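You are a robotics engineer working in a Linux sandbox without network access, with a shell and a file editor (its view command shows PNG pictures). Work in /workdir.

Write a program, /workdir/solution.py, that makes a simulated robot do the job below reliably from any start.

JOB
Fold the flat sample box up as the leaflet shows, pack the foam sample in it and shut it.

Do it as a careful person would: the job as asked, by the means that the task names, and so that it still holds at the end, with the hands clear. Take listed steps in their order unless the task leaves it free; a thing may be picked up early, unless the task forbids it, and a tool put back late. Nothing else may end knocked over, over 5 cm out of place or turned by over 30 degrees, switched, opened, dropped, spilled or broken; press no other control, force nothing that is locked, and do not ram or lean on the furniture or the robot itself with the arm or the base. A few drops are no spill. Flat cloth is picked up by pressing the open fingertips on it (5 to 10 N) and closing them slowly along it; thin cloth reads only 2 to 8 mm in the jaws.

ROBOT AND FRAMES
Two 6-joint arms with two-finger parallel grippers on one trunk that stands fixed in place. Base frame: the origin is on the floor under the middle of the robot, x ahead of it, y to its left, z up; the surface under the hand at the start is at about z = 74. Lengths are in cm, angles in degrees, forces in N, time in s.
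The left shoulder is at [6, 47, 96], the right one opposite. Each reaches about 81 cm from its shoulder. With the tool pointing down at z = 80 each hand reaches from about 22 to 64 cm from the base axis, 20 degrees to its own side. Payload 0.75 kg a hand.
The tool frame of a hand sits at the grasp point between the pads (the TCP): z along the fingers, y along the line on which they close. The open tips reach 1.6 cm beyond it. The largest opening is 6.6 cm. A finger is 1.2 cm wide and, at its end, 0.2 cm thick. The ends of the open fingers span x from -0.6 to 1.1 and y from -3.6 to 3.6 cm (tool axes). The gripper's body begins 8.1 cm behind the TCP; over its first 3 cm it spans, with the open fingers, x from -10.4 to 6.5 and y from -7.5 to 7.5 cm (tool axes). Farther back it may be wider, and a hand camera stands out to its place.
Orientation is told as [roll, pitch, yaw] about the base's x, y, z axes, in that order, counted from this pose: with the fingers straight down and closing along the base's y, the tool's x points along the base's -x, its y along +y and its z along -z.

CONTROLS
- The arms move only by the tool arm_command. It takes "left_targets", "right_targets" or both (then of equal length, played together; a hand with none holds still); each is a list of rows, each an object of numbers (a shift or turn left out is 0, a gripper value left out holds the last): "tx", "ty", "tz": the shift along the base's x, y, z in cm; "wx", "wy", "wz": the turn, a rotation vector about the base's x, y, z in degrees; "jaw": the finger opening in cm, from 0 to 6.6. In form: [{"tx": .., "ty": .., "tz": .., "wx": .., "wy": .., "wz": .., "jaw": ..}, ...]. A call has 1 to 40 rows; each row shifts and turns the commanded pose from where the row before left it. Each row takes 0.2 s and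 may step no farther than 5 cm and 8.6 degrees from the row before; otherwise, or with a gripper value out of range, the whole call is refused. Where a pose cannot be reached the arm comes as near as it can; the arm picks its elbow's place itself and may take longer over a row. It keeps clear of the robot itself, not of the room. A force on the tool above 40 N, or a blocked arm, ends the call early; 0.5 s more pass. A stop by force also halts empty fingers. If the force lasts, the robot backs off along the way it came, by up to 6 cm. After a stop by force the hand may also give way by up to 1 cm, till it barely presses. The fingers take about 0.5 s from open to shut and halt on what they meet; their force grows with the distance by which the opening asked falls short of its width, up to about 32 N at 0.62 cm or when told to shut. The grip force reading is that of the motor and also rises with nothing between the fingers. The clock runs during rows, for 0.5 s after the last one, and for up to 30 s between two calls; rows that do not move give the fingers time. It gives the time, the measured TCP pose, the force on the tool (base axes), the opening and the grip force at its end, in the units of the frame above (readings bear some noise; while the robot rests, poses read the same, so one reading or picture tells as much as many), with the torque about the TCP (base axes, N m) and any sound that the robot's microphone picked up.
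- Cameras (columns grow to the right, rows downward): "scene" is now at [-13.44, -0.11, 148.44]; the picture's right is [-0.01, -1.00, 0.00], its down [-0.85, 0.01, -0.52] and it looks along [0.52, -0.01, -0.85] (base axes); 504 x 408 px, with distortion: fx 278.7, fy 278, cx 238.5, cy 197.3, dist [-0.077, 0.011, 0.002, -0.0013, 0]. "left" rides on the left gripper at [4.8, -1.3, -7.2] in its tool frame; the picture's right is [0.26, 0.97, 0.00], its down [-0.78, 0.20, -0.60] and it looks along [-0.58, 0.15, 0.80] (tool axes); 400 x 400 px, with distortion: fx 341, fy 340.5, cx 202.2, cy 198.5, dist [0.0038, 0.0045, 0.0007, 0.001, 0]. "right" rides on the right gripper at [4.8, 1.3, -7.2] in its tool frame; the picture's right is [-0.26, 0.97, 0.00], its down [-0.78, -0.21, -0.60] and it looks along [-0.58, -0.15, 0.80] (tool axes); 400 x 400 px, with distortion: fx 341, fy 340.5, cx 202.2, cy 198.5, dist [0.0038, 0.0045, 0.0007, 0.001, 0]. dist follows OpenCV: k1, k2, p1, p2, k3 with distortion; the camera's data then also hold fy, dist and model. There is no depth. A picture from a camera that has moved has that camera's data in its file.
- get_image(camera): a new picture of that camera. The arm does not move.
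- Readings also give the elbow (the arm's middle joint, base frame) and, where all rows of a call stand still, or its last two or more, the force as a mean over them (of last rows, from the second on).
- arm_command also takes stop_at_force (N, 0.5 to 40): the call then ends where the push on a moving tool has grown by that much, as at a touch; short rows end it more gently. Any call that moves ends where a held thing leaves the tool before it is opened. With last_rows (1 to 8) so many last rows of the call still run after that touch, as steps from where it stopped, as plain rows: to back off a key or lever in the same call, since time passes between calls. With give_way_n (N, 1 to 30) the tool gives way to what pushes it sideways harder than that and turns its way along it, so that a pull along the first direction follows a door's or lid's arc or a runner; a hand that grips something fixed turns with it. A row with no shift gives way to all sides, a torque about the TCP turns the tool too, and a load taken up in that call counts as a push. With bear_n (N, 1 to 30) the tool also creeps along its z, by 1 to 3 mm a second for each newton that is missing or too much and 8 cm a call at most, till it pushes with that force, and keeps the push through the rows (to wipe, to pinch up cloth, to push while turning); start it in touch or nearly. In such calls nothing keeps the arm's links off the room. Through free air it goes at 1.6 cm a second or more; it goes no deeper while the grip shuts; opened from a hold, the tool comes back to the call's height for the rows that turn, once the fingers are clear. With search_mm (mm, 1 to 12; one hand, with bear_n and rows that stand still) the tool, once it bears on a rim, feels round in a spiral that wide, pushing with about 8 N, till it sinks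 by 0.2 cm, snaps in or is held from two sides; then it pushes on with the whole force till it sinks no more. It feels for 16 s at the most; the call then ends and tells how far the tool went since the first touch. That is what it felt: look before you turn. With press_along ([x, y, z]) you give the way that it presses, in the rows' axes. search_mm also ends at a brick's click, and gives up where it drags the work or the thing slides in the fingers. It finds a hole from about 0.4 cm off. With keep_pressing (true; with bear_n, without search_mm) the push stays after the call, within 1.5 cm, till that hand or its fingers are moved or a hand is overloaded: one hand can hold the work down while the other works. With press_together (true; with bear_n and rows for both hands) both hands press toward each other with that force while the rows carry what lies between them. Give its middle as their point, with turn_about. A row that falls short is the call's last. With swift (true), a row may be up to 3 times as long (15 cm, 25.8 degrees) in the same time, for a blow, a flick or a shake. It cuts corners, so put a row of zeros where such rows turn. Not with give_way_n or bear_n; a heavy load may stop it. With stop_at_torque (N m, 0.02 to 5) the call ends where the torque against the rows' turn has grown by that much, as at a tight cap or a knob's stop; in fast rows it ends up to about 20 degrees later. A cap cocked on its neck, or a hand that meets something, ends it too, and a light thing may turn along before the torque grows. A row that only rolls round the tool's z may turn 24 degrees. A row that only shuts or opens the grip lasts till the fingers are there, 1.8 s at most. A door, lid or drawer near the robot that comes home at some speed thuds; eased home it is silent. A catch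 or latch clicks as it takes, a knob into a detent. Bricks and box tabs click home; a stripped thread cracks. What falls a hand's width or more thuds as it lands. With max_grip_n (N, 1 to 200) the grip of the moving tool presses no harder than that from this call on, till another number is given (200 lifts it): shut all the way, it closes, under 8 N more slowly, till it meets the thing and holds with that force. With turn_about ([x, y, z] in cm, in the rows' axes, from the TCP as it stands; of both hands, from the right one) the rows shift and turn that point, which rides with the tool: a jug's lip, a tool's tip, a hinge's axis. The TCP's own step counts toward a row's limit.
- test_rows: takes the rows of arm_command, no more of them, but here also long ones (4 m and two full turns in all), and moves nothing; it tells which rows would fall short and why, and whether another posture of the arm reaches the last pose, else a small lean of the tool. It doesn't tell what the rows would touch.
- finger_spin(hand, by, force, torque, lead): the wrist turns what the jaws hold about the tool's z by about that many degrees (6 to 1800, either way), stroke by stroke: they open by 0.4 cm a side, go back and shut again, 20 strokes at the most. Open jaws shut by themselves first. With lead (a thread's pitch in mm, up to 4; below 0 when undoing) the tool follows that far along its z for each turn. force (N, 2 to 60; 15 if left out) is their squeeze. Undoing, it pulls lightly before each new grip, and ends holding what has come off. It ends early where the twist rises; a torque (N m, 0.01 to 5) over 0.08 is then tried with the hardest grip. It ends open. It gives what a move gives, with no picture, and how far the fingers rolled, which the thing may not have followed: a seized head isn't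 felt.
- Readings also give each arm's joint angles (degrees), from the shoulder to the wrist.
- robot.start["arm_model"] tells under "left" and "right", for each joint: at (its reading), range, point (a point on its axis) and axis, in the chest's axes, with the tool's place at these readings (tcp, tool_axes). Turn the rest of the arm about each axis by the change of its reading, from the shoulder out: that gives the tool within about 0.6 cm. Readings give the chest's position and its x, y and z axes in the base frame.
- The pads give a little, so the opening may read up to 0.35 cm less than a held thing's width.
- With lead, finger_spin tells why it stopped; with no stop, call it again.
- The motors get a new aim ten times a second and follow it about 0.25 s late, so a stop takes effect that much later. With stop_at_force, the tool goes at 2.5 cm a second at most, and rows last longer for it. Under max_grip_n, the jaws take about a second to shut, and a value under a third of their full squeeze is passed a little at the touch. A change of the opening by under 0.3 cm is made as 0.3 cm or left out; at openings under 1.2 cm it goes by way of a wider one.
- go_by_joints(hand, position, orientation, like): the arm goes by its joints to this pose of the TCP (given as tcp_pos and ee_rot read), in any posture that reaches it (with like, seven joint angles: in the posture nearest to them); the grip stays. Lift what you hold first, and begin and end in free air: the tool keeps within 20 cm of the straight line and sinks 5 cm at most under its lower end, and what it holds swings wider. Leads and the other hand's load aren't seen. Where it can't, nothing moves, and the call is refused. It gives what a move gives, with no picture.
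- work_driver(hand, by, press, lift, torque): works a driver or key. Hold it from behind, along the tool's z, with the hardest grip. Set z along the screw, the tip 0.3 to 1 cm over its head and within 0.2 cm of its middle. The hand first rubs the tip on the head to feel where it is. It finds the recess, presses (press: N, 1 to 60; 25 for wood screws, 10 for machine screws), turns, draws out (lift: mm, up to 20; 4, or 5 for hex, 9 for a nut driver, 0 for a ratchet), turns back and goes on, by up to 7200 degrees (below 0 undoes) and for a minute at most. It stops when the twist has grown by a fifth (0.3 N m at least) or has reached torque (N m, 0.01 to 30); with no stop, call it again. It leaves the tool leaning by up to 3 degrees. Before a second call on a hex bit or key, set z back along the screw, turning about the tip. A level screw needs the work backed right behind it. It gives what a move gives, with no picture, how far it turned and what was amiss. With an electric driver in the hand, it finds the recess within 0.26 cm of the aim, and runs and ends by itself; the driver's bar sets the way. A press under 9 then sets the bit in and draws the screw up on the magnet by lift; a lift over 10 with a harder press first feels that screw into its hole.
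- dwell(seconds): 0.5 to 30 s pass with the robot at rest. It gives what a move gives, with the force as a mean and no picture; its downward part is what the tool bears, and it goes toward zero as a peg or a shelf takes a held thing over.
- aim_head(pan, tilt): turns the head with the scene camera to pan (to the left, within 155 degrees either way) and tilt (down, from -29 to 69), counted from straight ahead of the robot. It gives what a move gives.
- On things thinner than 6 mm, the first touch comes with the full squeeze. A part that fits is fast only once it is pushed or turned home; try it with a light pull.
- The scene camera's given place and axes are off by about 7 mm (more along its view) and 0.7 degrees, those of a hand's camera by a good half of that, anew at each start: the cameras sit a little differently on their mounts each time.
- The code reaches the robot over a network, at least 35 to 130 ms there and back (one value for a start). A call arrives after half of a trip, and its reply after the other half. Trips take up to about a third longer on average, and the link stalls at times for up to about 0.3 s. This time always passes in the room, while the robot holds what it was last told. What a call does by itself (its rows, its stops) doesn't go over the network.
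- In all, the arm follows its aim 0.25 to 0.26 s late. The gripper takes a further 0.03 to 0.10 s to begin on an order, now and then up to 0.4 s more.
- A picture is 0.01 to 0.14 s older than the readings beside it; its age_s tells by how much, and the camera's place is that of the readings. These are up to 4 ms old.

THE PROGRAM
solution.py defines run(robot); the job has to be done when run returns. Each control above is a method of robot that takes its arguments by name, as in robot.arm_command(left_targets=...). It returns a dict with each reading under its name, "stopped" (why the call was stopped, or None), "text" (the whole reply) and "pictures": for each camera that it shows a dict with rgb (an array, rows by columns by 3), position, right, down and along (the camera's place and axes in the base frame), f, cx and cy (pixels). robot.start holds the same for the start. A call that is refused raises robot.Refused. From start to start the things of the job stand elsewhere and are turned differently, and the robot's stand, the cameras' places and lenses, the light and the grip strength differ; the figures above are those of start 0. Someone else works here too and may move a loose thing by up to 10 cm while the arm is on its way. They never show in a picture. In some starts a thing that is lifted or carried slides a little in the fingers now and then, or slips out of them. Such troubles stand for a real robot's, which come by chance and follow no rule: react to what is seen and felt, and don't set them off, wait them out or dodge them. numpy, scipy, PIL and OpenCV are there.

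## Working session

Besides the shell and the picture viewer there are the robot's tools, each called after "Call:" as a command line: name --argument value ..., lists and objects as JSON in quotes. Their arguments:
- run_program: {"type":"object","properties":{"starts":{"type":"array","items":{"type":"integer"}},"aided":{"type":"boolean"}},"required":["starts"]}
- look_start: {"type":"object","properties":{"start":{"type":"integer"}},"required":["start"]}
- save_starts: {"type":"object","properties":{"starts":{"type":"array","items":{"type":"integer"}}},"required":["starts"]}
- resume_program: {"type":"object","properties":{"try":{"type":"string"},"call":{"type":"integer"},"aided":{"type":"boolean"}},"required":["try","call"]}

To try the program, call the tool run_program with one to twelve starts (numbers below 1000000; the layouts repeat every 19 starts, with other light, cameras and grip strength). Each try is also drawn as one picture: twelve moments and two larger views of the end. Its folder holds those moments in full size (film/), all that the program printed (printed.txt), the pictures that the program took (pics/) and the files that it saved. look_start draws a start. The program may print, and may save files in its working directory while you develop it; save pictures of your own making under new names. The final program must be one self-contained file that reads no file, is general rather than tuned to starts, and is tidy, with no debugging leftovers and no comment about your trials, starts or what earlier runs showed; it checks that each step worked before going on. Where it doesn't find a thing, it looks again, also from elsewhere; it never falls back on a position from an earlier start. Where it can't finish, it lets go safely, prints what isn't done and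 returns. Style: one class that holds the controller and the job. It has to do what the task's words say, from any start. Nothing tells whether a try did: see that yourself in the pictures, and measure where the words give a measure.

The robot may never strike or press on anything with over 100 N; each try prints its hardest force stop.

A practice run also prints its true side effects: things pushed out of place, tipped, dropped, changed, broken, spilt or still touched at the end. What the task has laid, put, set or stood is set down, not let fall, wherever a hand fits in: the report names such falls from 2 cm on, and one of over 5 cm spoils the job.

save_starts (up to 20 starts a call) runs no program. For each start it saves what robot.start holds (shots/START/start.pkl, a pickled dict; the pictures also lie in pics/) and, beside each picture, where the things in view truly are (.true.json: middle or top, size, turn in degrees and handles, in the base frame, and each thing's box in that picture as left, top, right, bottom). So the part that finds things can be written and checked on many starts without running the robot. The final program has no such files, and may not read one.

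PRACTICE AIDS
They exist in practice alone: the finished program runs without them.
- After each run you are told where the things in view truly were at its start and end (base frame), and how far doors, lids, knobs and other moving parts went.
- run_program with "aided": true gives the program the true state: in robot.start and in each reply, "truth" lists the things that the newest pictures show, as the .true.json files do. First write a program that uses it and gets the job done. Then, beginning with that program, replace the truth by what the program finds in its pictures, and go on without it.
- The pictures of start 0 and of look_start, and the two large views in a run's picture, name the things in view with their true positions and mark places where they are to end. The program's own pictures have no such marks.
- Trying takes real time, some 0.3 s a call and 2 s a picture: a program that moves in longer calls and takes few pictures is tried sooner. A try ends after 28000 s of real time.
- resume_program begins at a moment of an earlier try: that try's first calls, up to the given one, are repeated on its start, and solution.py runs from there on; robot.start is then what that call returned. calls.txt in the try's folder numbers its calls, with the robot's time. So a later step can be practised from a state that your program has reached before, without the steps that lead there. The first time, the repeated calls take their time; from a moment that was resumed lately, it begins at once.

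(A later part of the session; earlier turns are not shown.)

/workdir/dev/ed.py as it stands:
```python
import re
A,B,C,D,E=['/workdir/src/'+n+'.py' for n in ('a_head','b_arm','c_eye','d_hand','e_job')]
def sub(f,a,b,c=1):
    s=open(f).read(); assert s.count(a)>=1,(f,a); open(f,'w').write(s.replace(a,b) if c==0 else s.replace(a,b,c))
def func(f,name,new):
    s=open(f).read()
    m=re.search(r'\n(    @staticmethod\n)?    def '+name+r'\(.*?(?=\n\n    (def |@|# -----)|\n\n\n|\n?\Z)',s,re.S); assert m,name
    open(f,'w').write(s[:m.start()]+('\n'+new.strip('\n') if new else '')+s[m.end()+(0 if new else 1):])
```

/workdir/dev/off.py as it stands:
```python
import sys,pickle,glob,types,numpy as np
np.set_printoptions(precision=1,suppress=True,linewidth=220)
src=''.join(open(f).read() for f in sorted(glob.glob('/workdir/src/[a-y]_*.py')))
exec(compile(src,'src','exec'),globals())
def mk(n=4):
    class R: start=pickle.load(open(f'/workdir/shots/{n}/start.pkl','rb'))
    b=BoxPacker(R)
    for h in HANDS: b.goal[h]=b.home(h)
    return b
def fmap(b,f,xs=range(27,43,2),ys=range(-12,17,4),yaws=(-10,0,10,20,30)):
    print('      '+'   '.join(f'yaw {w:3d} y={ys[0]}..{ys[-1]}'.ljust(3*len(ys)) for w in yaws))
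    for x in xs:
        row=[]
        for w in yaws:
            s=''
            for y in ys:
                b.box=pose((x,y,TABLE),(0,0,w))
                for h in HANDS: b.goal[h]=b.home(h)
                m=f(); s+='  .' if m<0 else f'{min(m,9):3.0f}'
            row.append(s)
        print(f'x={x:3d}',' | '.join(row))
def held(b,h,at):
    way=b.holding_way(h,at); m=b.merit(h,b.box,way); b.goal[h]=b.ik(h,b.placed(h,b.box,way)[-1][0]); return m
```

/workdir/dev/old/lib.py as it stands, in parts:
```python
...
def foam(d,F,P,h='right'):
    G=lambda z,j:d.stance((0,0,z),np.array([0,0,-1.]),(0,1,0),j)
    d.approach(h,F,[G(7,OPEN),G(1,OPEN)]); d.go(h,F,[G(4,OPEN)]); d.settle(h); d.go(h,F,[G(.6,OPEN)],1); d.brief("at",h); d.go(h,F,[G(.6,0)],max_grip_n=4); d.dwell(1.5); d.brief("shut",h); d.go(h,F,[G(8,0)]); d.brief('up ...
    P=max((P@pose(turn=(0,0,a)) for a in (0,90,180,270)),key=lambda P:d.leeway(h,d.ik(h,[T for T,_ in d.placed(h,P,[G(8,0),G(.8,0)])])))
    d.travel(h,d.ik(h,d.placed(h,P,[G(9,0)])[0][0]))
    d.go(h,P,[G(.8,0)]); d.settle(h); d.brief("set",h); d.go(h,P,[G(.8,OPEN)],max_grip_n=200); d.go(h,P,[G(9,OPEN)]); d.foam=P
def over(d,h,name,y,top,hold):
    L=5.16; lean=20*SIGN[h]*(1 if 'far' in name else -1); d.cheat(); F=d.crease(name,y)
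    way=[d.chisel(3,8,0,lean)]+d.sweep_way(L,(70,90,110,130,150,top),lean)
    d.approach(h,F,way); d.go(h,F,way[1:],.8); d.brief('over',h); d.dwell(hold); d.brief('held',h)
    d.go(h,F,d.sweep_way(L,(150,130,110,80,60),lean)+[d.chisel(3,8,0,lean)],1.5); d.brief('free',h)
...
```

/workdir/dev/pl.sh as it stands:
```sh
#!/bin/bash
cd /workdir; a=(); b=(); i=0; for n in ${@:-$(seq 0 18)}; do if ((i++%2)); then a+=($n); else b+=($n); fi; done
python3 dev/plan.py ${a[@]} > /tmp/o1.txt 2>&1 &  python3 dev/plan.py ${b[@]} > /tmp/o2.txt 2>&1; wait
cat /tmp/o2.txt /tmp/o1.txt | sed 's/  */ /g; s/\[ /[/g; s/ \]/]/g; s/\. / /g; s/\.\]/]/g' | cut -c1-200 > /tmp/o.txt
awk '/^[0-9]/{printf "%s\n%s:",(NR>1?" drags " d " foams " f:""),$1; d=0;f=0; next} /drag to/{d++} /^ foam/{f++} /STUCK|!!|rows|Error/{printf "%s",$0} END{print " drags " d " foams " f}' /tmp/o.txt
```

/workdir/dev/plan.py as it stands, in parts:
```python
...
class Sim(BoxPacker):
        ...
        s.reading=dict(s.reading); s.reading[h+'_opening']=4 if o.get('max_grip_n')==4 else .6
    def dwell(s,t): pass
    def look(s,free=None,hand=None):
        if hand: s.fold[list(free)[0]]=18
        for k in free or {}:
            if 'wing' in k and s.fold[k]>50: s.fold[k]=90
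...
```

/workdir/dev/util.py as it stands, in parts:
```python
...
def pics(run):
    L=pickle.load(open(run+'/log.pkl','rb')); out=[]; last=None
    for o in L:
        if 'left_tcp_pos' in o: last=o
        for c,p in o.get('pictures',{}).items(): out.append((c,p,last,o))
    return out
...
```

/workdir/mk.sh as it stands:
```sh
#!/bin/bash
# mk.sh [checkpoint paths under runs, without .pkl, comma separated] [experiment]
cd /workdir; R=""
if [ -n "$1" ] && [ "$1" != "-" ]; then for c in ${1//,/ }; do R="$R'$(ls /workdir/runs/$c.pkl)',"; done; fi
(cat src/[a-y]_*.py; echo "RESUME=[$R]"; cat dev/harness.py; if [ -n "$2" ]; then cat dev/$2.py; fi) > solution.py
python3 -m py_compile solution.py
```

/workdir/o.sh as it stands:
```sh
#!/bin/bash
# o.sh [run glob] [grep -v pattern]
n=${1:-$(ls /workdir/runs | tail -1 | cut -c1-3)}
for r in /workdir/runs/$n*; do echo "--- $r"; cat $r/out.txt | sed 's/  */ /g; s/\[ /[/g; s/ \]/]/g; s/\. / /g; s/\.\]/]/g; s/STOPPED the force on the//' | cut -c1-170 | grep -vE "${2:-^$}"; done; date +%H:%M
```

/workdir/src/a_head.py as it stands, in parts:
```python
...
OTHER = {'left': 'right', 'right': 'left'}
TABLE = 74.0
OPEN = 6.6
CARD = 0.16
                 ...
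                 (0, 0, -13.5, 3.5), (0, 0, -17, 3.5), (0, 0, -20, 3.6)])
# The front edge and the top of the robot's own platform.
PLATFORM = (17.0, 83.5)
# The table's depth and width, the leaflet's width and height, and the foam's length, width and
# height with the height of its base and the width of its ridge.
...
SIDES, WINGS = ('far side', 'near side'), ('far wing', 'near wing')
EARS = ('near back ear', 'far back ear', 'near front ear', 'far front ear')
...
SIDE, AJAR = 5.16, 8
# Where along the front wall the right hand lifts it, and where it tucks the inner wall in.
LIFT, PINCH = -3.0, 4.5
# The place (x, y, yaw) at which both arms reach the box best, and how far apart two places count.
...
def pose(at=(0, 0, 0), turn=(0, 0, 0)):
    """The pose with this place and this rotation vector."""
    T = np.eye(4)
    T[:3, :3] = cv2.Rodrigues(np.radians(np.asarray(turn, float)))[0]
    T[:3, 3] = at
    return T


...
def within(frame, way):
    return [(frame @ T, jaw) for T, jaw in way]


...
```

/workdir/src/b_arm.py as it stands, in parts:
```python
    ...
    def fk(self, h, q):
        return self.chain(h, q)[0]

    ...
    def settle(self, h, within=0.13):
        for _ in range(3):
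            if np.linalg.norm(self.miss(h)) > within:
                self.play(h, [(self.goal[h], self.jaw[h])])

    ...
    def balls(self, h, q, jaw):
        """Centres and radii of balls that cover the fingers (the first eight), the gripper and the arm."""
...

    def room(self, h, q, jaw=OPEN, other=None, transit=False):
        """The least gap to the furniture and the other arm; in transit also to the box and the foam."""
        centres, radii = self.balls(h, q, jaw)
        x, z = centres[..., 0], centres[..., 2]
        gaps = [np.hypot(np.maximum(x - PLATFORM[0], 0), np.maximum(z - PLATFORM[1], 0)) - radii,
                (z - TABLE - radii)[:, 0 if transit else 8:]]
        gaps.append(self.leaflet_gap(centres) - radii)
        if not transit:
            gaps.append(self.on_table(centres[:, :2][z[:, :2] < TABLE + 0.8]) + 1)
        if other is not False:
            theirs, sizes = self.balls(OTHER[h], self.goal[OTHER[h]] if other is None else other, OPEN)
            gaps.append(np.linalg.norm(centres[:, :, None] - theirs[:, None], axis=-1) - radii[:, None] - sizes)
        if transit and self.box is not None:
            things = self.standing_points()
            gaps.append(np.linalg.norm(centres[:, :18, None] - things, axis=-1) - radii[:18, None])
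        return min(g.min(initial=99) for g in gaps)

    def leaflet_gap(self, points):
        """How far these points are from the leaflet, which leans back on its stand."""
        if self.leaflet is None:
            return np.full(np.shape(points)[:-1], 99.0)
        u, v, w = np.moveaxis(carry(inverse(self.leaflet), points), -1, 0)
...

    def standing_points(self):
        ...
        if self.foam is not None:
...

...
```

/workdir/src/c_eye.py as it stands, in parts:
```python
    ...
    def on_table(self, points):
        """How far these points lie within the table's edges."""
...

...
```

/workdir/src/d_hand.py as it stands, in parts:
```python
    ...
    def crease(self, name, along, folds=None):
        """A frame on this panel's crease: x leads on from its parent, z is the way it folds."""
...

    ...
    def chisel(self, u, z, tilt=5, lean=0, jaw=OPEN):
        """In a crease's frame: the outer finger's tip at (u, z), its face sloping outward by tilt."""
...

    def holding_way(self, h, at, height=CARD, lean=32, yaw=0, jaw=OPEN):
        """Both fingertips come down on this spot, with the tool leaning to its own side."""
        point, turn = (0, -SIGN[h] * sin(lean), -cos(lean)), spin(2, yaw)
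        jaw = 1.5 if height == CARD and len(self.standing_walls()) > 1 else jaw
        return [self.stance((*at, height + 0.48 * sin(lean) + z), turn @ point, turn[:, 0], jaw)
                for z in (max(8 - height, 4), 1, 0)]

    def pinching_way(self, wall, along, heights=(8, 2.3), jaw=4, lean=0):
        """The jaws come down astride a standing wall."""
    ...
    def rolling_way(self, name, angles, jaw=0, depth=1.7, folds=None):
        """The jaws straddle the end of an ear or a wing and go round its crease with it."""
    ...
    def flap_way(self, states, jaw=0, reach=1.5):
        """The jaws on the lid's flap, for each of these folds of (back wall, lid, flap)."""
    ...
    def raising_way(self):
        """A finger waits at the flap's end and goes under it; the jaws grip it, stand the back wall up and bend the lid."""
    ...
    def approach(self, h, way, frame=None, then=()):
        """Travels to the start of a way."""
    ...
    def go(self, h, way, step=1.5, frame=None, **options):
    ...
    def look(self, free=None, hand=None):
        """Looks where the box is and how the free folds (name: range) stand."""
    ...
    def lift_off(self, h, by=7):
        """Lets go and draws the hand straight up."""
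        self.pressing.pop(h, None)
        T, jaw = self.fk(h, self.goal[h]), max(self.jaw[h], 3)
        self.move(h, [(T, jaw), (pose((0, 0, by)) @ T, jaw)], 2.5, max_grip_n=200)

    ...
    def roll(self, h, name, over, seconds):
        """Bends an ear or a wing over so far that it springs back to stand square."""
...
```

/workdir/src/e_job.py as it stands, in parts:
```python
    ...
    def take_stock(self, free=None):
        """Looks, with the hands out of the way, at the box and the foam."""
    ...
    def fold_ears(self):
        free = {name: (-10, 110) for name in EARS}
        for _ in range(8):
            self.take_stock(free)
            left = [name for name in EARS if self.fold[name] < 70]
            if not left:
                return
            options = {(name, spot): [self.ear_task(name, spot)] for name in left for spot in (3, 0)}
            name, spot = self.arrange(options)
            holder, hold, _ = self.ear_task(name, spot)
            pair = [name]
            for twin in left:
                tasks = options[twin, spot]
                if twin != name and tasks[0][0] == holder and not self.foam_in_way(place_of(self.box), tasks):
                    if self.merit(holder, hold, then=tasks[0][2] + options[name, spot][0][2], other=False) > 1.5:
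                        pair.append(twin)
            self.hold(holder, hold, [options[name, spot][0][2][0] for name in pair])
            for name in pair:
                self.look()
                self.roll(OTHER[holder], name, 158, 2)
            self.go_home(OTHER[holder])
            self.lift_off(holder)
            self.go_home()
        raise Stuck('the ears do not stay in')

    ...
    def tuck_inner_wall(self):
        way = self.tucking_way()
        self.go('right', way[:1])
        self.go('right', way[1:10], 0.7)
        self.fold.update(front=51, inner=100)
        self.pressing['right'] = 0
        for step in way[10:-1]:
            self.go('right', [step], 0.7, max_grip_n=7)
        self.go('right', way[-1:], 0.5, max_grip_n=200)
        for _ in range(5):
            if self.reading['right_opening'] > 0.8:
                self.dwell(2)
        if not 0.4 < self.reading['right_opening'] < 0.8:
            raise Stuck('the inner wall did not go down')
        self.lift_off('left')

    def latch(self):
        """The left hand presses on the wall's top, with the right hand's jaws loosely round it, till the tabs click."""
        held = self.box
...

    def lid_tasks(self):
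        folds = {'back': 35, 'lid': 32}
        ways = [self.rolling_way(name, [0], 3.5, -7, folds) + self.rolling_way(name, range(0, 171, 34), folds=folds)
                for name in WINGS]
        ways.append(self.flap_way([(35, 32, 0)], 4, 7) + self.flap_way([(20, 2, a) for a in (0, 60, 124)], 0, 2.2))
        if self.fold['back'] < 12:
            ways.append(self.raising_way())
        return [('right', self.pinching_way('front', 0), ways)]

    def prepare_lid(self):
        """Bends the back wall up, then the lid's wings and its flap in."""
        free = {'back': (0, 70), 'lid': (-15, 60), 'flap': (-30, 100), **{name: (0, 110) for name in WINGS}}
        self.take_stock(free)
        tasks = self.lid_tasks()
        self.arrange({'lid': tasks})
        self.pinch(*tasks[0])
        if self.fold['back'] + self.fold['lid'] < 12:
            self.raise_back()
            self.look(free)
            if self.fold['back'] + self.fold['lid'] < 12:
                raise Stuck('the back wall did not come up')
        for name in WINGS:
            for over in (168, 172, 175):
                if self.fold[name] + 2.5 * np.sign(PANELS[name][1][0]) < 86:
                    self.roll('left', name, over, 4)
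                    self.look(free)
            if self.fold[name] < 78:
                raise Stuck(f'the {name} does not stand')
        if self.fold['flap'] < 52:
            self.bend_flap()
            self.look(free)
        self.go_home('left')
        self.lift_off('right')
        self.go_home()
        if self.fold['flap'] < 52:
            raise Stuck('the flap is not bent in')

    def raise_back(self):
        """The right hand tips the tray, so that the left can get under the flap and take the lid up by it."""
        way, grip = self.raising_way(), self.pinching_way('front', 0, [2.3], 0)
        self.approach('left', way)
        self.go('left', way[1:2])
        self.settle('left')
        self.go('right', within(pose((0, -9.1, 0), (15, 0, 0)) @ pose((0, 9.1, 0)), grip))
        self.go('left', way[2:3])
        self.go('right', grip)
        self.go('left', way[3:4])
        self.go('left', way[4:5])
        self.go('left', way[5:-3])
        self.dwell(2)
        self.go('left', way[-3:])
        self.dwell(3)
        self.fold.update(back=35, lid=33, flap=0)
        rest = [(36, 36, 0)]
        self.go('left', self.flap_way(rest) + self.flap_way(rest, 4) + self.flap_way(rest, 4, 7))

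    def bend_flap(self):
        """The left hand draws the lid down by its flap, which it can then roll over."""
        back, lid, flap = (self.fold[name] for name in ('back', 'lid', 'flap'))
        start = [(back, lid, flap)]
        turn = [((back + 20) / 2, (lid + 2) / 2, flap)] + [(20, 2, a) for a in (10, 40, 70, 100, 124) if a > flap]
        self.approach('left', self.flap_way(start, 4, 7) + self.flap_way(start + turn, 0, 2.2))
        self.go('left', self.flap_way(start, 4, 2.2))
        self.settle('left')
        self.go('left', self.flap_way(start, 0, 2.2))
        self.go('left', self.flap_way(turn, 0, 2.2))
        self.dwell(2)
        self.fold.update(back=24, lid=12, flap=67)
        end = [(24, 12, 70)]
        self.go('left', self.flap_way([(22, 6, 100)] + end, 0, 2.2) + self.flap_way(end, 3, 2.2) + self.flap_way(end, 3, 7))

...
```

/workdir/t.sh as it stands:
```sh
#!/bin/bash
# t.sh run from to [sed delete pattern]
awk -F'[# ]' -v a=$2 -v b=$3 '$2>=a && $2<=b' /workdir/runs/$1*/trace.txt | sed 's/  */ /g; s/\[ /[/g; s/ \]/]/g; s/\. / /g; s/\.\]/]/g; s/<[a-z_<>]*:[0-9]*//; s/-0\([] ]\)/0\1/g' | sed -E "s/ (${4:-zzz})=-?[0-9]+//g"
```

```bash
cd /workdir && ./o.sh 065_start4 | head -70; cat dev/vw.py dev/track.py
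```

```text
--- /workdir/runs/065_start4
== get_ready call 0 t=0 cpu=1
 #6 look 194/5 [35.6 5 10.4]
 #23 look 196/5 [36 4.2 10.1]
 #24 look 195/6 [36 4.2 10.1]
 #41 look 195/5 [35.6 4.2 9.5] err[-0.5 -0.1 -0.8]
 sightings [7, 7] cost 38 [-0.1 -0.3 0.5 1.7 -0.3 0.4] [-1.3 -0.3 0.1 2.4 3.6 2.3] table [52.5 6 -1] leaflet [60.5 5.5 -4]
== raise_sides call 41 t=106 cpu=20
 #42 look 194/5 [35.7 4.2 9.5] err[-0.5 -0.1 -0.8] fs=1(0) ns=-1(0)
 arranged ('far side', 'left', 4.5, 5) 0s
 #44 look 172/7 [35.7 4.2 9.5] err[-0.5 -0.1 -0.7]
 #51 look 170/7 [35.8 4.4 9.5] err[-0.5 -0.1 -0.7]
 #61 look 165/10 [35.6 4.6 10.8] err[-0.5 -0 -0.6] fs=7(7)
 #69 look 156/11 [35.3 4.7 11.8] err[-0.5 -0.1 -0.8] fs=20(19)
 #74 look 229/12 [35.2 4.7 11.7] err[-0.6 -0.1 -1] fs=82(84)
 #78 look 292/6 [35.2 4.6 11.5] fs=81(84) ns=4(0)
 drag to [41.2 1.8 5]
 #80 look 274/13 [35.2 4.6 11.6] err[-0.7 -0.1 -0.9]
 #88 look 376/5 [41.1 1.7 5] err[-0.8 -0.1 -0.8]
 arranged ('near side', 'right', -4.5, 5) 3s
 #90 look 328/7 [41.1 1.7 5] err[-0.8 -0.1 -0.9]
 #96 look 227/22 [41.1 1.7 4.9] err[-0.8 -0.1 -0.9]
 #105 look 256/19 [41.3 1.6 5.2] err[-0.8 -0.1 -0.8] ns=2(0)
 #114 look 249/22 [41.4 1.6 5.4] err[-0.7 -0.1 -0.9] ns=11(11)
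 #119 look 282/19 [41.4 1.6 5.5] err[-0.7 -0.1 -0.7] ns=85(86) nfe=0(-12) nbe=0(-12)
 #123 look 426/4 [41.3 1.7 5.4] err[-0.7 -0.1 -0.7] fs=82(84) ns=86(86) nfe=0(-12) nbe=0(-12)
== fold_ears call 123 t=264 cpu=31
 #124 look 432/2 [41.4 1.7 5.5] err[-0.7 -0.1 -0.6] ffe=1(-2) fbe=3(-2) nfe=-10(-12) nbe=-12(-12)
 arranged ('near front ear', 3) 0s
 #126 look 374/4 [41.4 1.7 5.5] err[-0.7 -0.1 -0.6]
 #131 look 370/19 [41.4 1.7 5.5] err[-0.7 -0.1 -0.5]
 #141 look 447/1 [41.4 1.7 5.6] err[-0.6 -0.1 -0.8] ffe=1(-2) fbe=2(-2) nfe=88(87) nbe=-11(-12)
 arranged ('near back ear', 3) 0s
 #143 look 402/6 [41.5 1.7 5.6] err[-0.6 -0.2 -0.7]
 #149 look 373/4 [41.5 1.9 5.6] err[-0.6 -0.1 -0.7]
 #156 look 304/5 [41.4 2.2 5.6] err[-0.6 -0.1 -0.8]
 #166 look 444/2 [41.4 2.2 5.8] err[-0.6 -0.1 -0.6] ffe=1(-2) fbe=88(88) nfe=88(78) nbe=94(89)
 carry foam [36 -24.8 -135.8]
 #185 look 444/2 [41.4 2.2 5.8] err[-0.6 -0.1 -0.6] nfe=88(78)
 foam [34.9 -40.7 -179.6] true [36 -40.8 1]
 to [34.9 -40.7 -179.6]
 drag to [36.2 0.5 2]
 #188 look 429/6 [41.4 2.2 5.9] err[-0.6 -0.1 -0.6] nfe=88(78)
 #198 look 436/2 [36.2 0.4 1.6] err[-0.6 -0.1 -0.9] nfe=88(78)
 foam [34.9 -40.8 180] true [36 -40.8 1]
 arranged ('far front ear', 3) 3s
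 #200 look 382/8 [36.2 0.4 1.7] err[-0.6 -0.1 -0.8] nfe=88(78)
 #206 look 359/26 [36.3 0.4 1.8] err[-0.6 -0.1 -0.6] nfe=88(78)
 #217 look 404/3 [36 0.5 2.4] err[-0.6 -0 -0.8] ffe=87(88) fbe=78(76) nfe=97(78) nbe=89(89)
 foam [34.9 -40.8 180] true [36 -40.8 1]
== fold_front call 217 t=483 cpu=43
 #218 look 403/4 [36 0.5 2.4] err[-0.6 -0 -0.8] front=2(-0) inner=-1(0) nfe=97(78)
 foam [34.9 -40.7 -179.6] true [36 -40.8 1]
 arranged front 0s
 #220 look 350/4 [36 0.5 2.4] err[-0.6 -0 -0.9] nfe=97(78)
 #227 look 330/29 [36 0.5 2.5] err[-0.7 -0.1 -0.8] nfe=97(78)
 #236 look 324/37 [36.1 0.5 3] err[-0.6 -0.1 -0.6] inner=31(22) nfe=97(78)
 #242 look 339/43 [36.1 0.5 2.9] err[-0.7 -0 -0.8] front=44(43) inner=10(13) nfe=97(87)
 LET GO <run_path>.Stuck: the inner wall did not go down
== fold_front2 call 258 t=575 cpu=47
 #259 look 421/29 [35.9 1.6 3] err[-0.6 -0 -0.8] front=55(56) top=8(29) inner=54(26) nfe=97(87)
 foam [34.9 -40.7 -179.6] true [36 -40.8 1]
 drag to [37.5 -2 35]
 #261 look 387/32 [36 1.6 3] err[-0.6 -0 -0.8] top=8(29) inner=54(26) nfe=97(87)
 #270 look 420/7 [37.5 -1.8 34.6] err[-0.9 -0.1 -1.1] top=8(29) inner=54(26) nfe=97(87)
 foam [34.9 -40.7 180] true [36 -40.8 1]
 LET GO <run_path>.Stuck: there is no room to work
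== fold_front3 call 270 t=598 cpu=49
end 270 597.5 cpu=49
#270 final [38.3 -1.7 35.7] front=55 top=29 inner=26 fs=84 ffe=88 fbe=76 ns=87 nfe=87 nbe=89
exec(open('/workdir/dev/pics.py').read())
def replay(run,ns):
    f=glob.glob(f'/workdir/runs/{run}*/log.pkl')[0]; L=pickle.load(open(f,'rb')); b=mk(int(f.split('start')[1].split('/')[0].split('_')[0])%19)
    for l in L:
        v=b.develop(dict(l['view']))
        if l['n'] in ns:
            b.mount[v['name']]=l['mount']; b.offset=l['offset']; yield b,v,l
if __name__=='__main__':
    ims=[]
    for a in sys.argv[1:]:
        run,ns=a.split(':'); raw=ns.endswith('r')
        for b,v,l in replay(run,eval('['+ns.rstrip('r')+']')):
            box,fold=l.get('fit',(l['box'],l['fold']))
            ims.append(v['rgb'] if v['name']!='scene' else overlay(b,v,l['eye'],box,fold,4,raw=raw))
    show(ims,2)
import sys; sys.path.insert(0,'/workdir/dev')
from util import *; from kin import *
for run in sys.argv[1:]:
  L=pickle.load(open(f'/workdir/runs/{run}/log.pkl','rb'))
  for h in ('left','right'):
    K=Kin(L[0],h); qp=None; D=[]; s=np.zeros(6)
    for o in L[:-1]:
        if 'clock' not in o: continue
        q=joints(o,h); qc,e=K.ik(o['P'][h],o['R'][h],q); qm,_=K.ik(np.array(o[h+'_tcp_pos']),rpy(o[h+'_ee_rot']),q)
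        if qp is not None and abs(qc-qp).max()>1e-3:
            x,R,J,P=K.fk(qm,True); A=J[3:].T
            g=lambda p:np.einsum('ij,ij->i',np.cross(A,p-P),np.tile([0,0,-1.],(6,1)))/100
            com=x+R@[-2,0,-11]
            gw=g(com); gm=g(P[4])*[1,1,1,0,0,0]
            D.append(np.r_[np.degrees(qc-qp),np.degrees(qm-qc),np.degrees(qm),gw,gm,o['tag']=='big'])
        qp=qc
    D=np.array(D); print(run,h,len(D))
    for j in range(6):
        mv,e,q,gw,gm=D[:,j],D[:,6+j],D[:,12+j],D[:,18+j],D[:,24+j]; m=abs(mv)>2.5
        s=np.sign(mv); out=''
        for name,X in (('c,s',np.c_[1+0*s,s]),('+q,g',np.c_[1+0*s,s,q/57.3,gw]),('+s|g|',np.c_[1+0*s,s,q/57.3,gw,s*abs(gw)])):
            b=np.linalg.lstsq(X[m],e[m],rcond=None)[0]; out+=f' | {name} {b} {np.std(e[m]-X[m]@b):.2f}'
        print(' ',j,m.sum(),out)
```

```bash
cd /workdir && ./t.sh 072 245 258 'fs|ns|ffe|fbe|nfe|nbe'; grep -A22 "^254 " runs/072_start4/texts.txt | cut -c1-400; grep -n "short by" runs/072_start4/texts.txt | cut -c1-400
```

```text
#245 lift_off:1123 l:[-9.7 1.9 9.2] miss[0.2 0.2 0.1] j3.0 [36 0.9 4.8] front=90 top=73 inner=108
#247 travel:443 l:[-9.3 -8.4 9.2] miss[0.1 -0.1 -0.3] j3.5 [36 1 4.6] front=90 top=73 inner=108
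#248 latch:1560 l:[-9.3 -8.5 6.4] miss[0.1 -0.1 0] j3.5 [36 1 4.6] front=90 top=73 inner=108
#249 latch:1564 l:[-9.3 -8.3 5.1] miss[0.1 -0.3 0.3] j3.5 [36 1 4.6] front=90 top=73 inner=107
#250 latch:1564 l:[-9.3 -8.6 5] miss[0.1 0 0.3] j3.5 [36 1 5.1] tilt 3 front=90 top=76 inner=104 back=-3 lid=-1
#251 latch:1566 r:[4.1 -9.1 0.8] miss[0.1 0.2 0.3] j1.56 [36 0.9 5.1] tilt 5 front=90 top=91 inner=88 back=-4 lid=-2
#252 lift_off:1123 l:[-9.2 -8.5 11.8] miss[0 -0.1 0.5] j3.5 [36 0.7 5.6] front=90 top=91 inner=88
#253 lift_off:1123 r:[4.1 -9.1 8] miss[0.1 0.2 0.1] j3.04 [36 0.7 5.6] front=90 top=91 inner=88
#254 travel:443 l:[-7.1 -5.3 17.7] miss[1.9 45 10.7] j3.5 [36 0.7 5.6] front=90 top=91 inner=88
#255 let_go:1711 l:[-7.3 -3 25.8] miss[-0.2 -0.1 -1] j3.5 [36 0.7 5.6] front=90 top=91 inner=88
#256 travel:443 l:[-1.6 39.4 29.1] miss[-0.2 0 -0.7] j3.5 [36 0.7 5.6] front=90 top=91 inner=88
#257 let_go:1711 r:[4.3 -8.8 16] miss[-0.1 -0.1 0] j3.04 [36 0.7 5.6] front=90 top=91 inner=88
#258 travel:443 r:[-8.2 -40.3 28.2] miss[0.4 0 0.2] j3.04 front=90 top=91 inner=88
254 arm_command clock: 549.1
left_tcp_pos: [29.08, -4.67, 93.26]
left_ee_rot: [4.8, -21.6, -84.1]
left_force: [6.0, -13.7, -1.6]
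left_moment: [-0.1, -0.05, -0.03]
left_opening: 3.5
left_finger_force: 0.0
left_joint angles: [65.1, 29.7, 0.0, 74.5, 2.8, 53.9, -19.3]
left_elbow: [14.4, 28.79, 119.11]
left hand out of reach, approached as far as the arm can: row 4 (row 4: the arm would meet the other arm; short by 1.2 cm and 2.0 degrees)
right_tcp_pos: [41.08, -6.63, 83.58]
right_ee_rot: [0.1, -3.8, 7.8]
right_force: [-1.5, -2.2, -5.2]
right_moment: [0.19, -0.15, 0.05]
right_opening: 3.04
right_finger_force: 0.0
right_joint angles: [49.9, 41.9, 0.0, 69.2, -2.6, 66.0, 43.1]
right_elbow: [21.8, -28.28, 114.3]
left joints allow a turn about the tool's z of: [150.0, 0.0]
chest position: [-0.0, -0.01, 95.99]
chest axes: [[1.0, 0.0, 0.0], [0.0, 1.0, 0.0], [0.0, 0.0, 1.0]]
head pan, tilt: [0.0, 56.1]
255 arm_command clock: 550.9
671:left hand out of reach, approached as far as the arm can: row 4 (row 4: the arm would meet the other arm; short by 1.2 cm and 2.0 degrees)
```

```bash
cd /workdir && ./mk.sh - >/dev/null; cat dev/pics.py | head -30; cat > /tmp/r.py <<'E'
exec(open('/workdir/dev/pics.py').read())
b=mk(4); c=pickle.load(open('/workdir/runs/072_start4/ck_prepare_lid.pkl','rb')); b.__dict__.update(c)
ql=np.array([65.1, 29.7, 74.5, 2.8, 53.9, -19.3]); qr=np.array([49.9, 41.9, 69.2, -2.6, 66.0, 43.1])
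for name,(a,c_) in dict(read=(ql,qr),true=(ql+b.offset['left'],qr+b.offset['right'])).items():
    cl,rl=b.balls('left',a,3.5); cr,rr=b.balls('right',c_,3.0)
    D=np.linalg.norm(cl[0][:,None]-cr[0][None],axis=-1)-rl[:,None]-rr
    for k in np.argsort(D.ravel())[:4]: print(name,np.unravel_index(k,D.shape),D.ravel()[k])
print(b.offset)
E
python3 /tmp/r.py
```

```text
exec(open('/workdir/dev/off.py').read())
import json,os
from PIL import Image
def allviews(cams=('scene',)):
    out=[]
    for n in list(range(19))+list(range(100,140)):
        b=mk(n)
        for c in cams:
            v=dict(b.robot.start['pictures'][c],name=c)
            if c in HANDS: v['q']=b.q[c].copy(); v['jaw']=OPEN
            T={}
            for cc in ('scene','left','right'):
                T.update({t['name'].replace('flat sample box ',''):t for t in json.load(open(f'/workdir/shots/{n}/pics/000_{cc}.true.json'))['things']})
            out.append((n,b,v,T))
    return out
def homeviews():
    out=[]
    for f in sorted(glob.glob('/workdir/runs/060*/log.pkl')):
        l=pickle.load(open(f,'rb'))[0]; n=int(f[-10:-8]); b=mk(n%19)
        T={t['name'].replace('flat sample box ',''):t for cc in ('scene','left','right') for t in json.load(open(f'/workdir/shots/{n%19}/pics/000_{cc}.true.json'))['things']}
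        out.append((n,b,l['view'],T))
    return out
def tbox(T): t=T['flat sample box']; return pose((*t['centre'][:2],TABLE),(0,0,t['yaw']))
def show(ims,n=4,f='/tmp/a.png'):
    H=max(i.shape[0] for i in ims); W=max(i.shape[1] for i in ims)
    ims=[np.pad(i if i.ndim==3 else np.dstack([i]*3),((0,H-i.shape[0]),(0,W-i.shape[1]),(0,0))) for i in ims]
    ims+= [ims[0]*0]*(-len(ims)%n)
    Image.fromarray(np.vstack([np.hstack(ims[i:i+n]) for i in range(0,len(ims),n)]).astype(np.uint8)).save(f)
LAY={}
for f in glob.glob('/workdir/shots/*/pics/*.true.json'):
read (np.int64(13), np.int64(19)) 1.5003705390230992
read (np.int64(13), np.int64(18)) 2.009012016985939
read (np.int64(0), np.int64(12)) 2.6065087205695026
read (np.int64(2), np.int64(12)) 2.9488415228865374
true (np.int64(13), np.int64(19)) 2.5292301471559595
true (np.int64(13), np.int64(18)) 2.9620967792852904
true (np.int64(0), np.int64(12)) 3.1767758050997177
true (np.int64(2), np.int64(12)) 3.3697242060516484
{'left': array([-0.1, -0.3,  0.5,  1.7, -0.3,  0.4]), 'right': array([-1.3, -0.3,  0.1,  2.4,  3.6,  2.3])}
```

```bash
cd /workdir && cat > /tmp/e.py <<'E'
exec(open('/workdir/dev/ed.py').read())
func(B,'room','''
    def room(self, h, q, jaw=OPEN, other=None, transit=False):
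        """The least gap to the furniture and the robot itself; in transit also to the box and the foam."""
        centres, radii = self.balls(h, q, jaw)
        gaps = [(centres[..., 2] - TABLE - radii)[:, 0 if transit else 8:], self.leaflet_gap(centres) - radii]
        if not transit:
            gaps.append(self.on_table(centres[:, :2][centres[:, :2, 2] < TABLE + 0.8]) + 1)
        elif self.box is not None:
            gaps.append(np.linalg.norm(centres[:, :18, None] - self.standing_points(), axis=-1) - radii[:18, None])
        # The robot guards itself by its uncorrected readings, and with a margin.
        centres, radii = self.balls(h, q - self.offset[h], jaw)[0], radii + GUARD
        gaps.append(np.hypot(np.maximum(centres[..., 0] - PLATFORM[0], 0), np.maximum(centres[..., 2] - PLATFORM[1], 0)) - radii)
        if other is not False:
            theirs, sizes = self.balls(OTHER[h], (self.goal[OTHER[h]] if other is None else other) - self.offset[OTHER[h]], OPEN)
            gaps.append(np.linalg.norm(centres[:, :, None] - theirs[:, None], axis=-1) - radii[:, None] - sizes)
        return min(g.min(initial=99) for g in gaps)
''')
sub(A,"""# The front edge and the top of the robot's own platform.
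PLATFORM = (17.0, 83.5)
""","""# The front edge and the top of the robot's own platform, and how far the robot keeps its arms from itself.
PLATFORM, GUARD = (17.0, 83.5), 1.0
""")
sub(D,"jaw = 1.5 if height == CARD","jaw = 0.5 if height == CARD")
sub(D,"self.fk(h, self.goal[h]), max(self.jaw[h], 3)","self.fk(h, self.goal[h]), self.jaw[h] or 3")
sub(E,"for spot in (3, 0)}","for spot in (2, 0)}")
sub(E,"""        self.lift_off('left')
        self.lift_off('right')

    def lid_tasks""","""        self.lift_off('left')
        self.go('right', self.pinching_way('front', PINCH, [1.1, 8], 3), frame=held)

    def lid_tasks""")
func(E,'lid_tasks','''
    def lid_tasks(self):
        folds = {'back': 35, 'lid': 32}
        ways = [self.rolling_way(name, [0], 3.5, -7, folds) + self.rolling_way(name, range(0, 171, 34), folds=folds)
                for name in WINGS]
        ways.append(self.flap_way([(35, 32, 0)], 4, 7) + self.flap_way([(20, 2, a) for a in (0, 60, 124)], 0, 2.2))
        if self.fold['back'] < 10:
            ways.append(self.raising_way())
            ways += [self.rolling_way(name, [80], 3.5, -3) + self.rolling_way(name, (80, 120, 158)) for name in self.jutting_ears()]
        return [('right', self.pinching_way('front', 0, (8, GRIP)), ways)]

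    def jutting_ears(self):
        """The back ears that stand out so far that the back wall would jam on them."""
        return [name for name in EARS[:2] if self.fold[name] < 84]
''')
sub(E,"""        self.take_stock(free)
        tasks = self.lid_tasks()
""","""        self.take_stock({**free, **{name: (60, 110) for name in EARS[:2] if self.fold['back'] < 10}})
        tasks = self.lid_tasks()
""")
sub(E,"""        if self.fold['back'] + self.fold['lid'] < 12:
            self.raise_back()
            self.look(free)
            if self.fold['back'] + self.fold['lid'] < 12:
                raise""","""        if self.fold['back'] < 10:
            for name in self.jutting_ears():
                self.roll('left', name, 158, 2)
            self.raise_back()
            self.look(free)
            if self.fold['back'] < 10:
                raise""")
sub(E,"self.pinching_way('front', 0, [2.3], 0)","self.pinching_way('front', 0, [GRIP], 0)")
sub(A,"""# Where along the front wall the right hand lifts it, and where it tucks the inner wall in.
LIFT, PINCH = -3.0, 4.5""","""# Where along the front wall the right hand lifts it and where it tucks the inner wall in, and how low it grips it then.
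LIFT, PINCH, GRIP = -3.0, 4.5, 1.4""")
E
python3 /tmp/e.py && ./mk.sh 072_start4/ck_prepare_lid && grep -n "raising_way" -A6 src/d_hand.py | head -20
```

```text
115:    def raising_way(self):
116-        """A finger waits at the flap's end and goes under it; the jaws grip it, stand the back wall up and bend the lid."""
117-        way = within(self.crease('back', 0), [self.chisel(u, z, 50) for u, z in ((28, 5), (28, 0.65), (23.5, 0.65))])
118-        return way + self.flap_way([(5, 3, 32)], 3) + self.flap_way(
119-            [(5, 3, 32), (30, 10, 10), (60, 10, 5), (80, 8, 2), (92, 3, 0), (60, 30, 0), (40, 55, 0), (27, 73, -5)])
120-
121-    def pushing_way(self, states):
```

```bash
cd /workdir && cat > /tmp/e.py <<'E'
exec(open('/workdir/dev/ed.py').read())
func(D,'raising_way','''
    def slipping_way(self):
        """A finger waits at the end of the flat lid's flap and goes under it; the jaws grip it."""
        way = within(self.crease('back', 0), [self.chisel(u, z, 50) for u, z in ((28, 5), (28, 0.65), (23.5, 0.65))])
        return way + self.flap_way([(5, 3, 32)], 3) + self.flap_way([(5, 3, 32)])

    def raising_way(self):
        """The jaws on the flap stand the back wall up, then bend the lid."""
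        return self.flap_way([(30, 10, 10), (60, 10, 5), (80, 8, 2), (92, 3, 0), (60, 30, 0), (40, 55, 0), (27, 73, -5)])
''')
sub(E,"ways.append(self.raising_way())","ways.append(self.slipping_way() + self.raising_way())")
func(E,'raise_back','''
    def raise_back(self):
        """The left hand takes the lid up by its flap; while that lies flat, the right tips the tray to let it under."""
        way = self.raising_way()
        if self.fold['back'] + self.fold['lid'] > 12:
            self.take_flap(way, 1.5)
        else:
            under, grip = self.slipping_way(), self.pinching_way('front', 0, [GRIP], 0)
            self.approach('left', under + way)
            self.go('left', under[1:2])
            self.settle('left')
            self.go('right', within(pose((0, -9.1, 0), (15, 0, 0)) @ pose((0, 9.1, 0)), grip))
            self.go('left', under[2:3])
            self.go('right', grip)
            self.go('left', under[3:4])
            self.go('left', under[4:])
        self.go('left', way[:-3])
        self.dwell(2)
        self.go('left', way[-3:])
        self.dwell(3)
        self.fold.update(back=35, lid=33, flap=0)
        rest = [(36, 36, 0)]
        self.go('left', self.flap_way(rest) + self.flap_way(rest, 4) + self.flap_way(rest, 4, 7))

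    def take_flap(self, then, reach):
        """The left hand grips the flap of the raised lid, ready to go on along this way."""
        now = [[self.fold[name] for name in ('back', 'lid', 'flap')]]
        self.approach('left', self.flap_way(now, 4, 7) + self.flap_way(now, 0, reach) + then)
        self.go('left', self.flap_way(now, 4, reach))
        self.settle('left')
        self.go('left', self.flap_way(now, 0, reach))
''')
func(E,'bend_flap','''
    def bend_flap(self):
        """The left hand draws the lid down by its flap, which it can then roll over."""
        back, lid, flap = (self.fold[name] for name in ('back', 'lid', 'flap'))
        turn = [((back + 20) / 2, (lid + 2) / 2, flap)] + [(20, 2, a) for a in (10, 40, 70, 100, 124) if a > flap]
        self.take_flap(self.flap_way(turn, 0, 2.2), 2.2)
        self.go('left', self.flap_way(turn, 0, 2.2))
        self.dwell(2)
        self.fold.update(back=24, lid=12, flap=67)
        end = [(24, 12, 70)]
        self.go('left', self.flap_way([(22, 6, 100)] + end, 0, 2.2) + self.flap_way(end, 3, 2.2) + self.flap_way(end, 3, 7))
''')
E
python3 /tmp/e.py && ./mk.sh 072_start4/ck_prepare_lid && cat > /tmp/e.py <<'E'
import re
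s=open('/workdir/dev/plan.py').read()
s=s.replace("""    def look(s,free=None,hand=None):
""","""    def look(s,free=None,hand=None):
        if free and 'front' in free and s.fold['front']>75: s.fold.update(front=90,top=90,inner=90)
""").replace("""    def dwell(s,t): pass""","""    def dwell(s,t): s.clicks=2""")
open('/workdir/dev/plan.py','w').write(s)
E
python3 /tmp/e.py; (nohup dev/pl.sh > /tmp/pl.txt 2>&1 &)
```

```text
(no output)
```

Call:
resume_program --try "072_start4" --call 259 --aided true

```text
start 4: the program ran to its end; ended at 757 s after 77 calls; force stops 0; side effects: none; picture: runs/073_start4/film.png
truly, at the start (base frame, cm): flat sample box middle [36.2, 4.1, 74.1], turned 10.0 degrees; foam sample middle [36.8, -24.4, 75.7], turned 47.0 degrees; flat sample box inside top [36.2, 4.3, 74.2], turned 10.0 degrees; flat sample box inner wall middle [39.2, -12.8, 74.1], turned to -0.0 degrees (shut 90.0, open 0.0); flat sample box left front ear middle [26.2, -9.5, 74.1], turned to -0.0 degrees (shut 90.0, open 0.0); flat sample box wall top middle [38.7, -10.0, 74.1], turned to -0.0 degrees (shut 90.0, open 0.0); flat sample box front wall middle [38.2, -7.3, 74.1], turned to -0.0 degrees (shut 90.0, open 0.0); flat sample box back wall middle [34.1, 15.5, 74.1], turned to -0.0 degrees (shut 90.0, open 0.0); flat sample box left back ear middle [22.2, 13.3, 74.1], turned to 0.0 degrees (shut 90.0, open 0.0); flat sample box lid middle [32.1, 26.5, 74.1], turned to 0.0 degrees (shut 90.0, open 0.0); flat sample box right back ear middle [46.1, 17.6, 74.1], turned to 0.0 degrees (shut 90.0, open 0.0); flat sample box left side middle [24.2, 2.0, 74.1], turned to 0.0 degrees (shut 90.0, open 0.0); flat sample box left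 lid wing middle [20.9, 24.9, 74.1], turned to 0.0 degrees (shut 90.0, open 0.0); flat sample box right side middle [48.2, 6.3, 74.1], turned to 0.0 degrees (shut 90.0, open 0.0); flat sample box right front ear middle [50.2, -5.2, 74.1], turned to -0.0 degrees (shut 90.0, open 0.0); flat sample box right lid wing middle [43.2, 28.9, 74.1], turned to 0.0 degrees (shut 90.0, open 0.0)
truly, at the end (base frame, cm): flat sample box middle [35.7, 0.9, 74.1], turned 8.0 degrees; foam sample middle [36.0, -40.8, 75.7], turned 1.0 degrees; flat sample box inside top [35.6, 1.0, 74.2], turned 8.0 degrees; flat sample box lid flap middle [31.2, 33.9, 76.8], turned to -9.3 degrees (shut 90.0, open 0.0); flat sample box right lid wing middle [41.9, 24.7, 78.3], turned to 86.1 degrees (shut 90.0, open 0.0); flat sample box lid middle [32.6, 23.2, 76.2], turned to -10.8 degrees (shut 90.0, open 0.0); flat sample box left lid wing middle [21.4, 22.1, 76.3], turned to 0.1 degrees (shut 90.0, open 0.0); flat sample box back wall middle [34.1, 12.3, 74.8], turned to 15.7 degrees (shut 90.0, open 0.0); flat sample box wall top middle [36.8, -7.8, 79.3], turned to 84.9 degrees (shut 90.0, open 0.0); flat sample box inner wall middle [36.8, -7.5, 76.8], turned to 94.3 degrees (shut 90.0, open 0.0)
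truly, parts that move: flat sample box inner wall turns from 90 (shut) to 0 (open) degrees: -0 at the start, -0 to 107.6 on the way, 94.3 at the end; flat sample box left front ear turns from 90 (shut) to 0 (open) degrees: -0 at the start, -0 to -0 on the way, -0 at the end; flat sample box wall top turns from 90 (shut) to 0 (open) degrees: -0 at the start, -0 to 102.1 on the way, 84.9 at the end; flat sample box front wall turns from 90 (shut) to 0 (open) degrees: -0 at the start, -0 to 90.5 on the way, 89.5 at the end; flat sample box back wall turns from 90 (shut) to 0 (open) degrees: -0 at the start, -7.8 to 64.3 on the way, 15.7 at the end; flat sample box left back ear turns from 90 (shut) to 0 (open) degrees: 0 at the start, 0 to 0 on the way, 0 at the end; flat sample box lid turns from 90 (shut) to 0 (open) degrees: 0 at the start, -10.8 to 82.8 on the way, -10.8 at the end; flat sample box right back ear turns from 90 (shut) to 0 (open) degrees: 0 at the start, 0 to 155.6 on the way, 91.6 at the end
While bending the back wall, wings and flap: the left hand has no room.
While bending the back wall, wings and flap: the left hand has no room.
```

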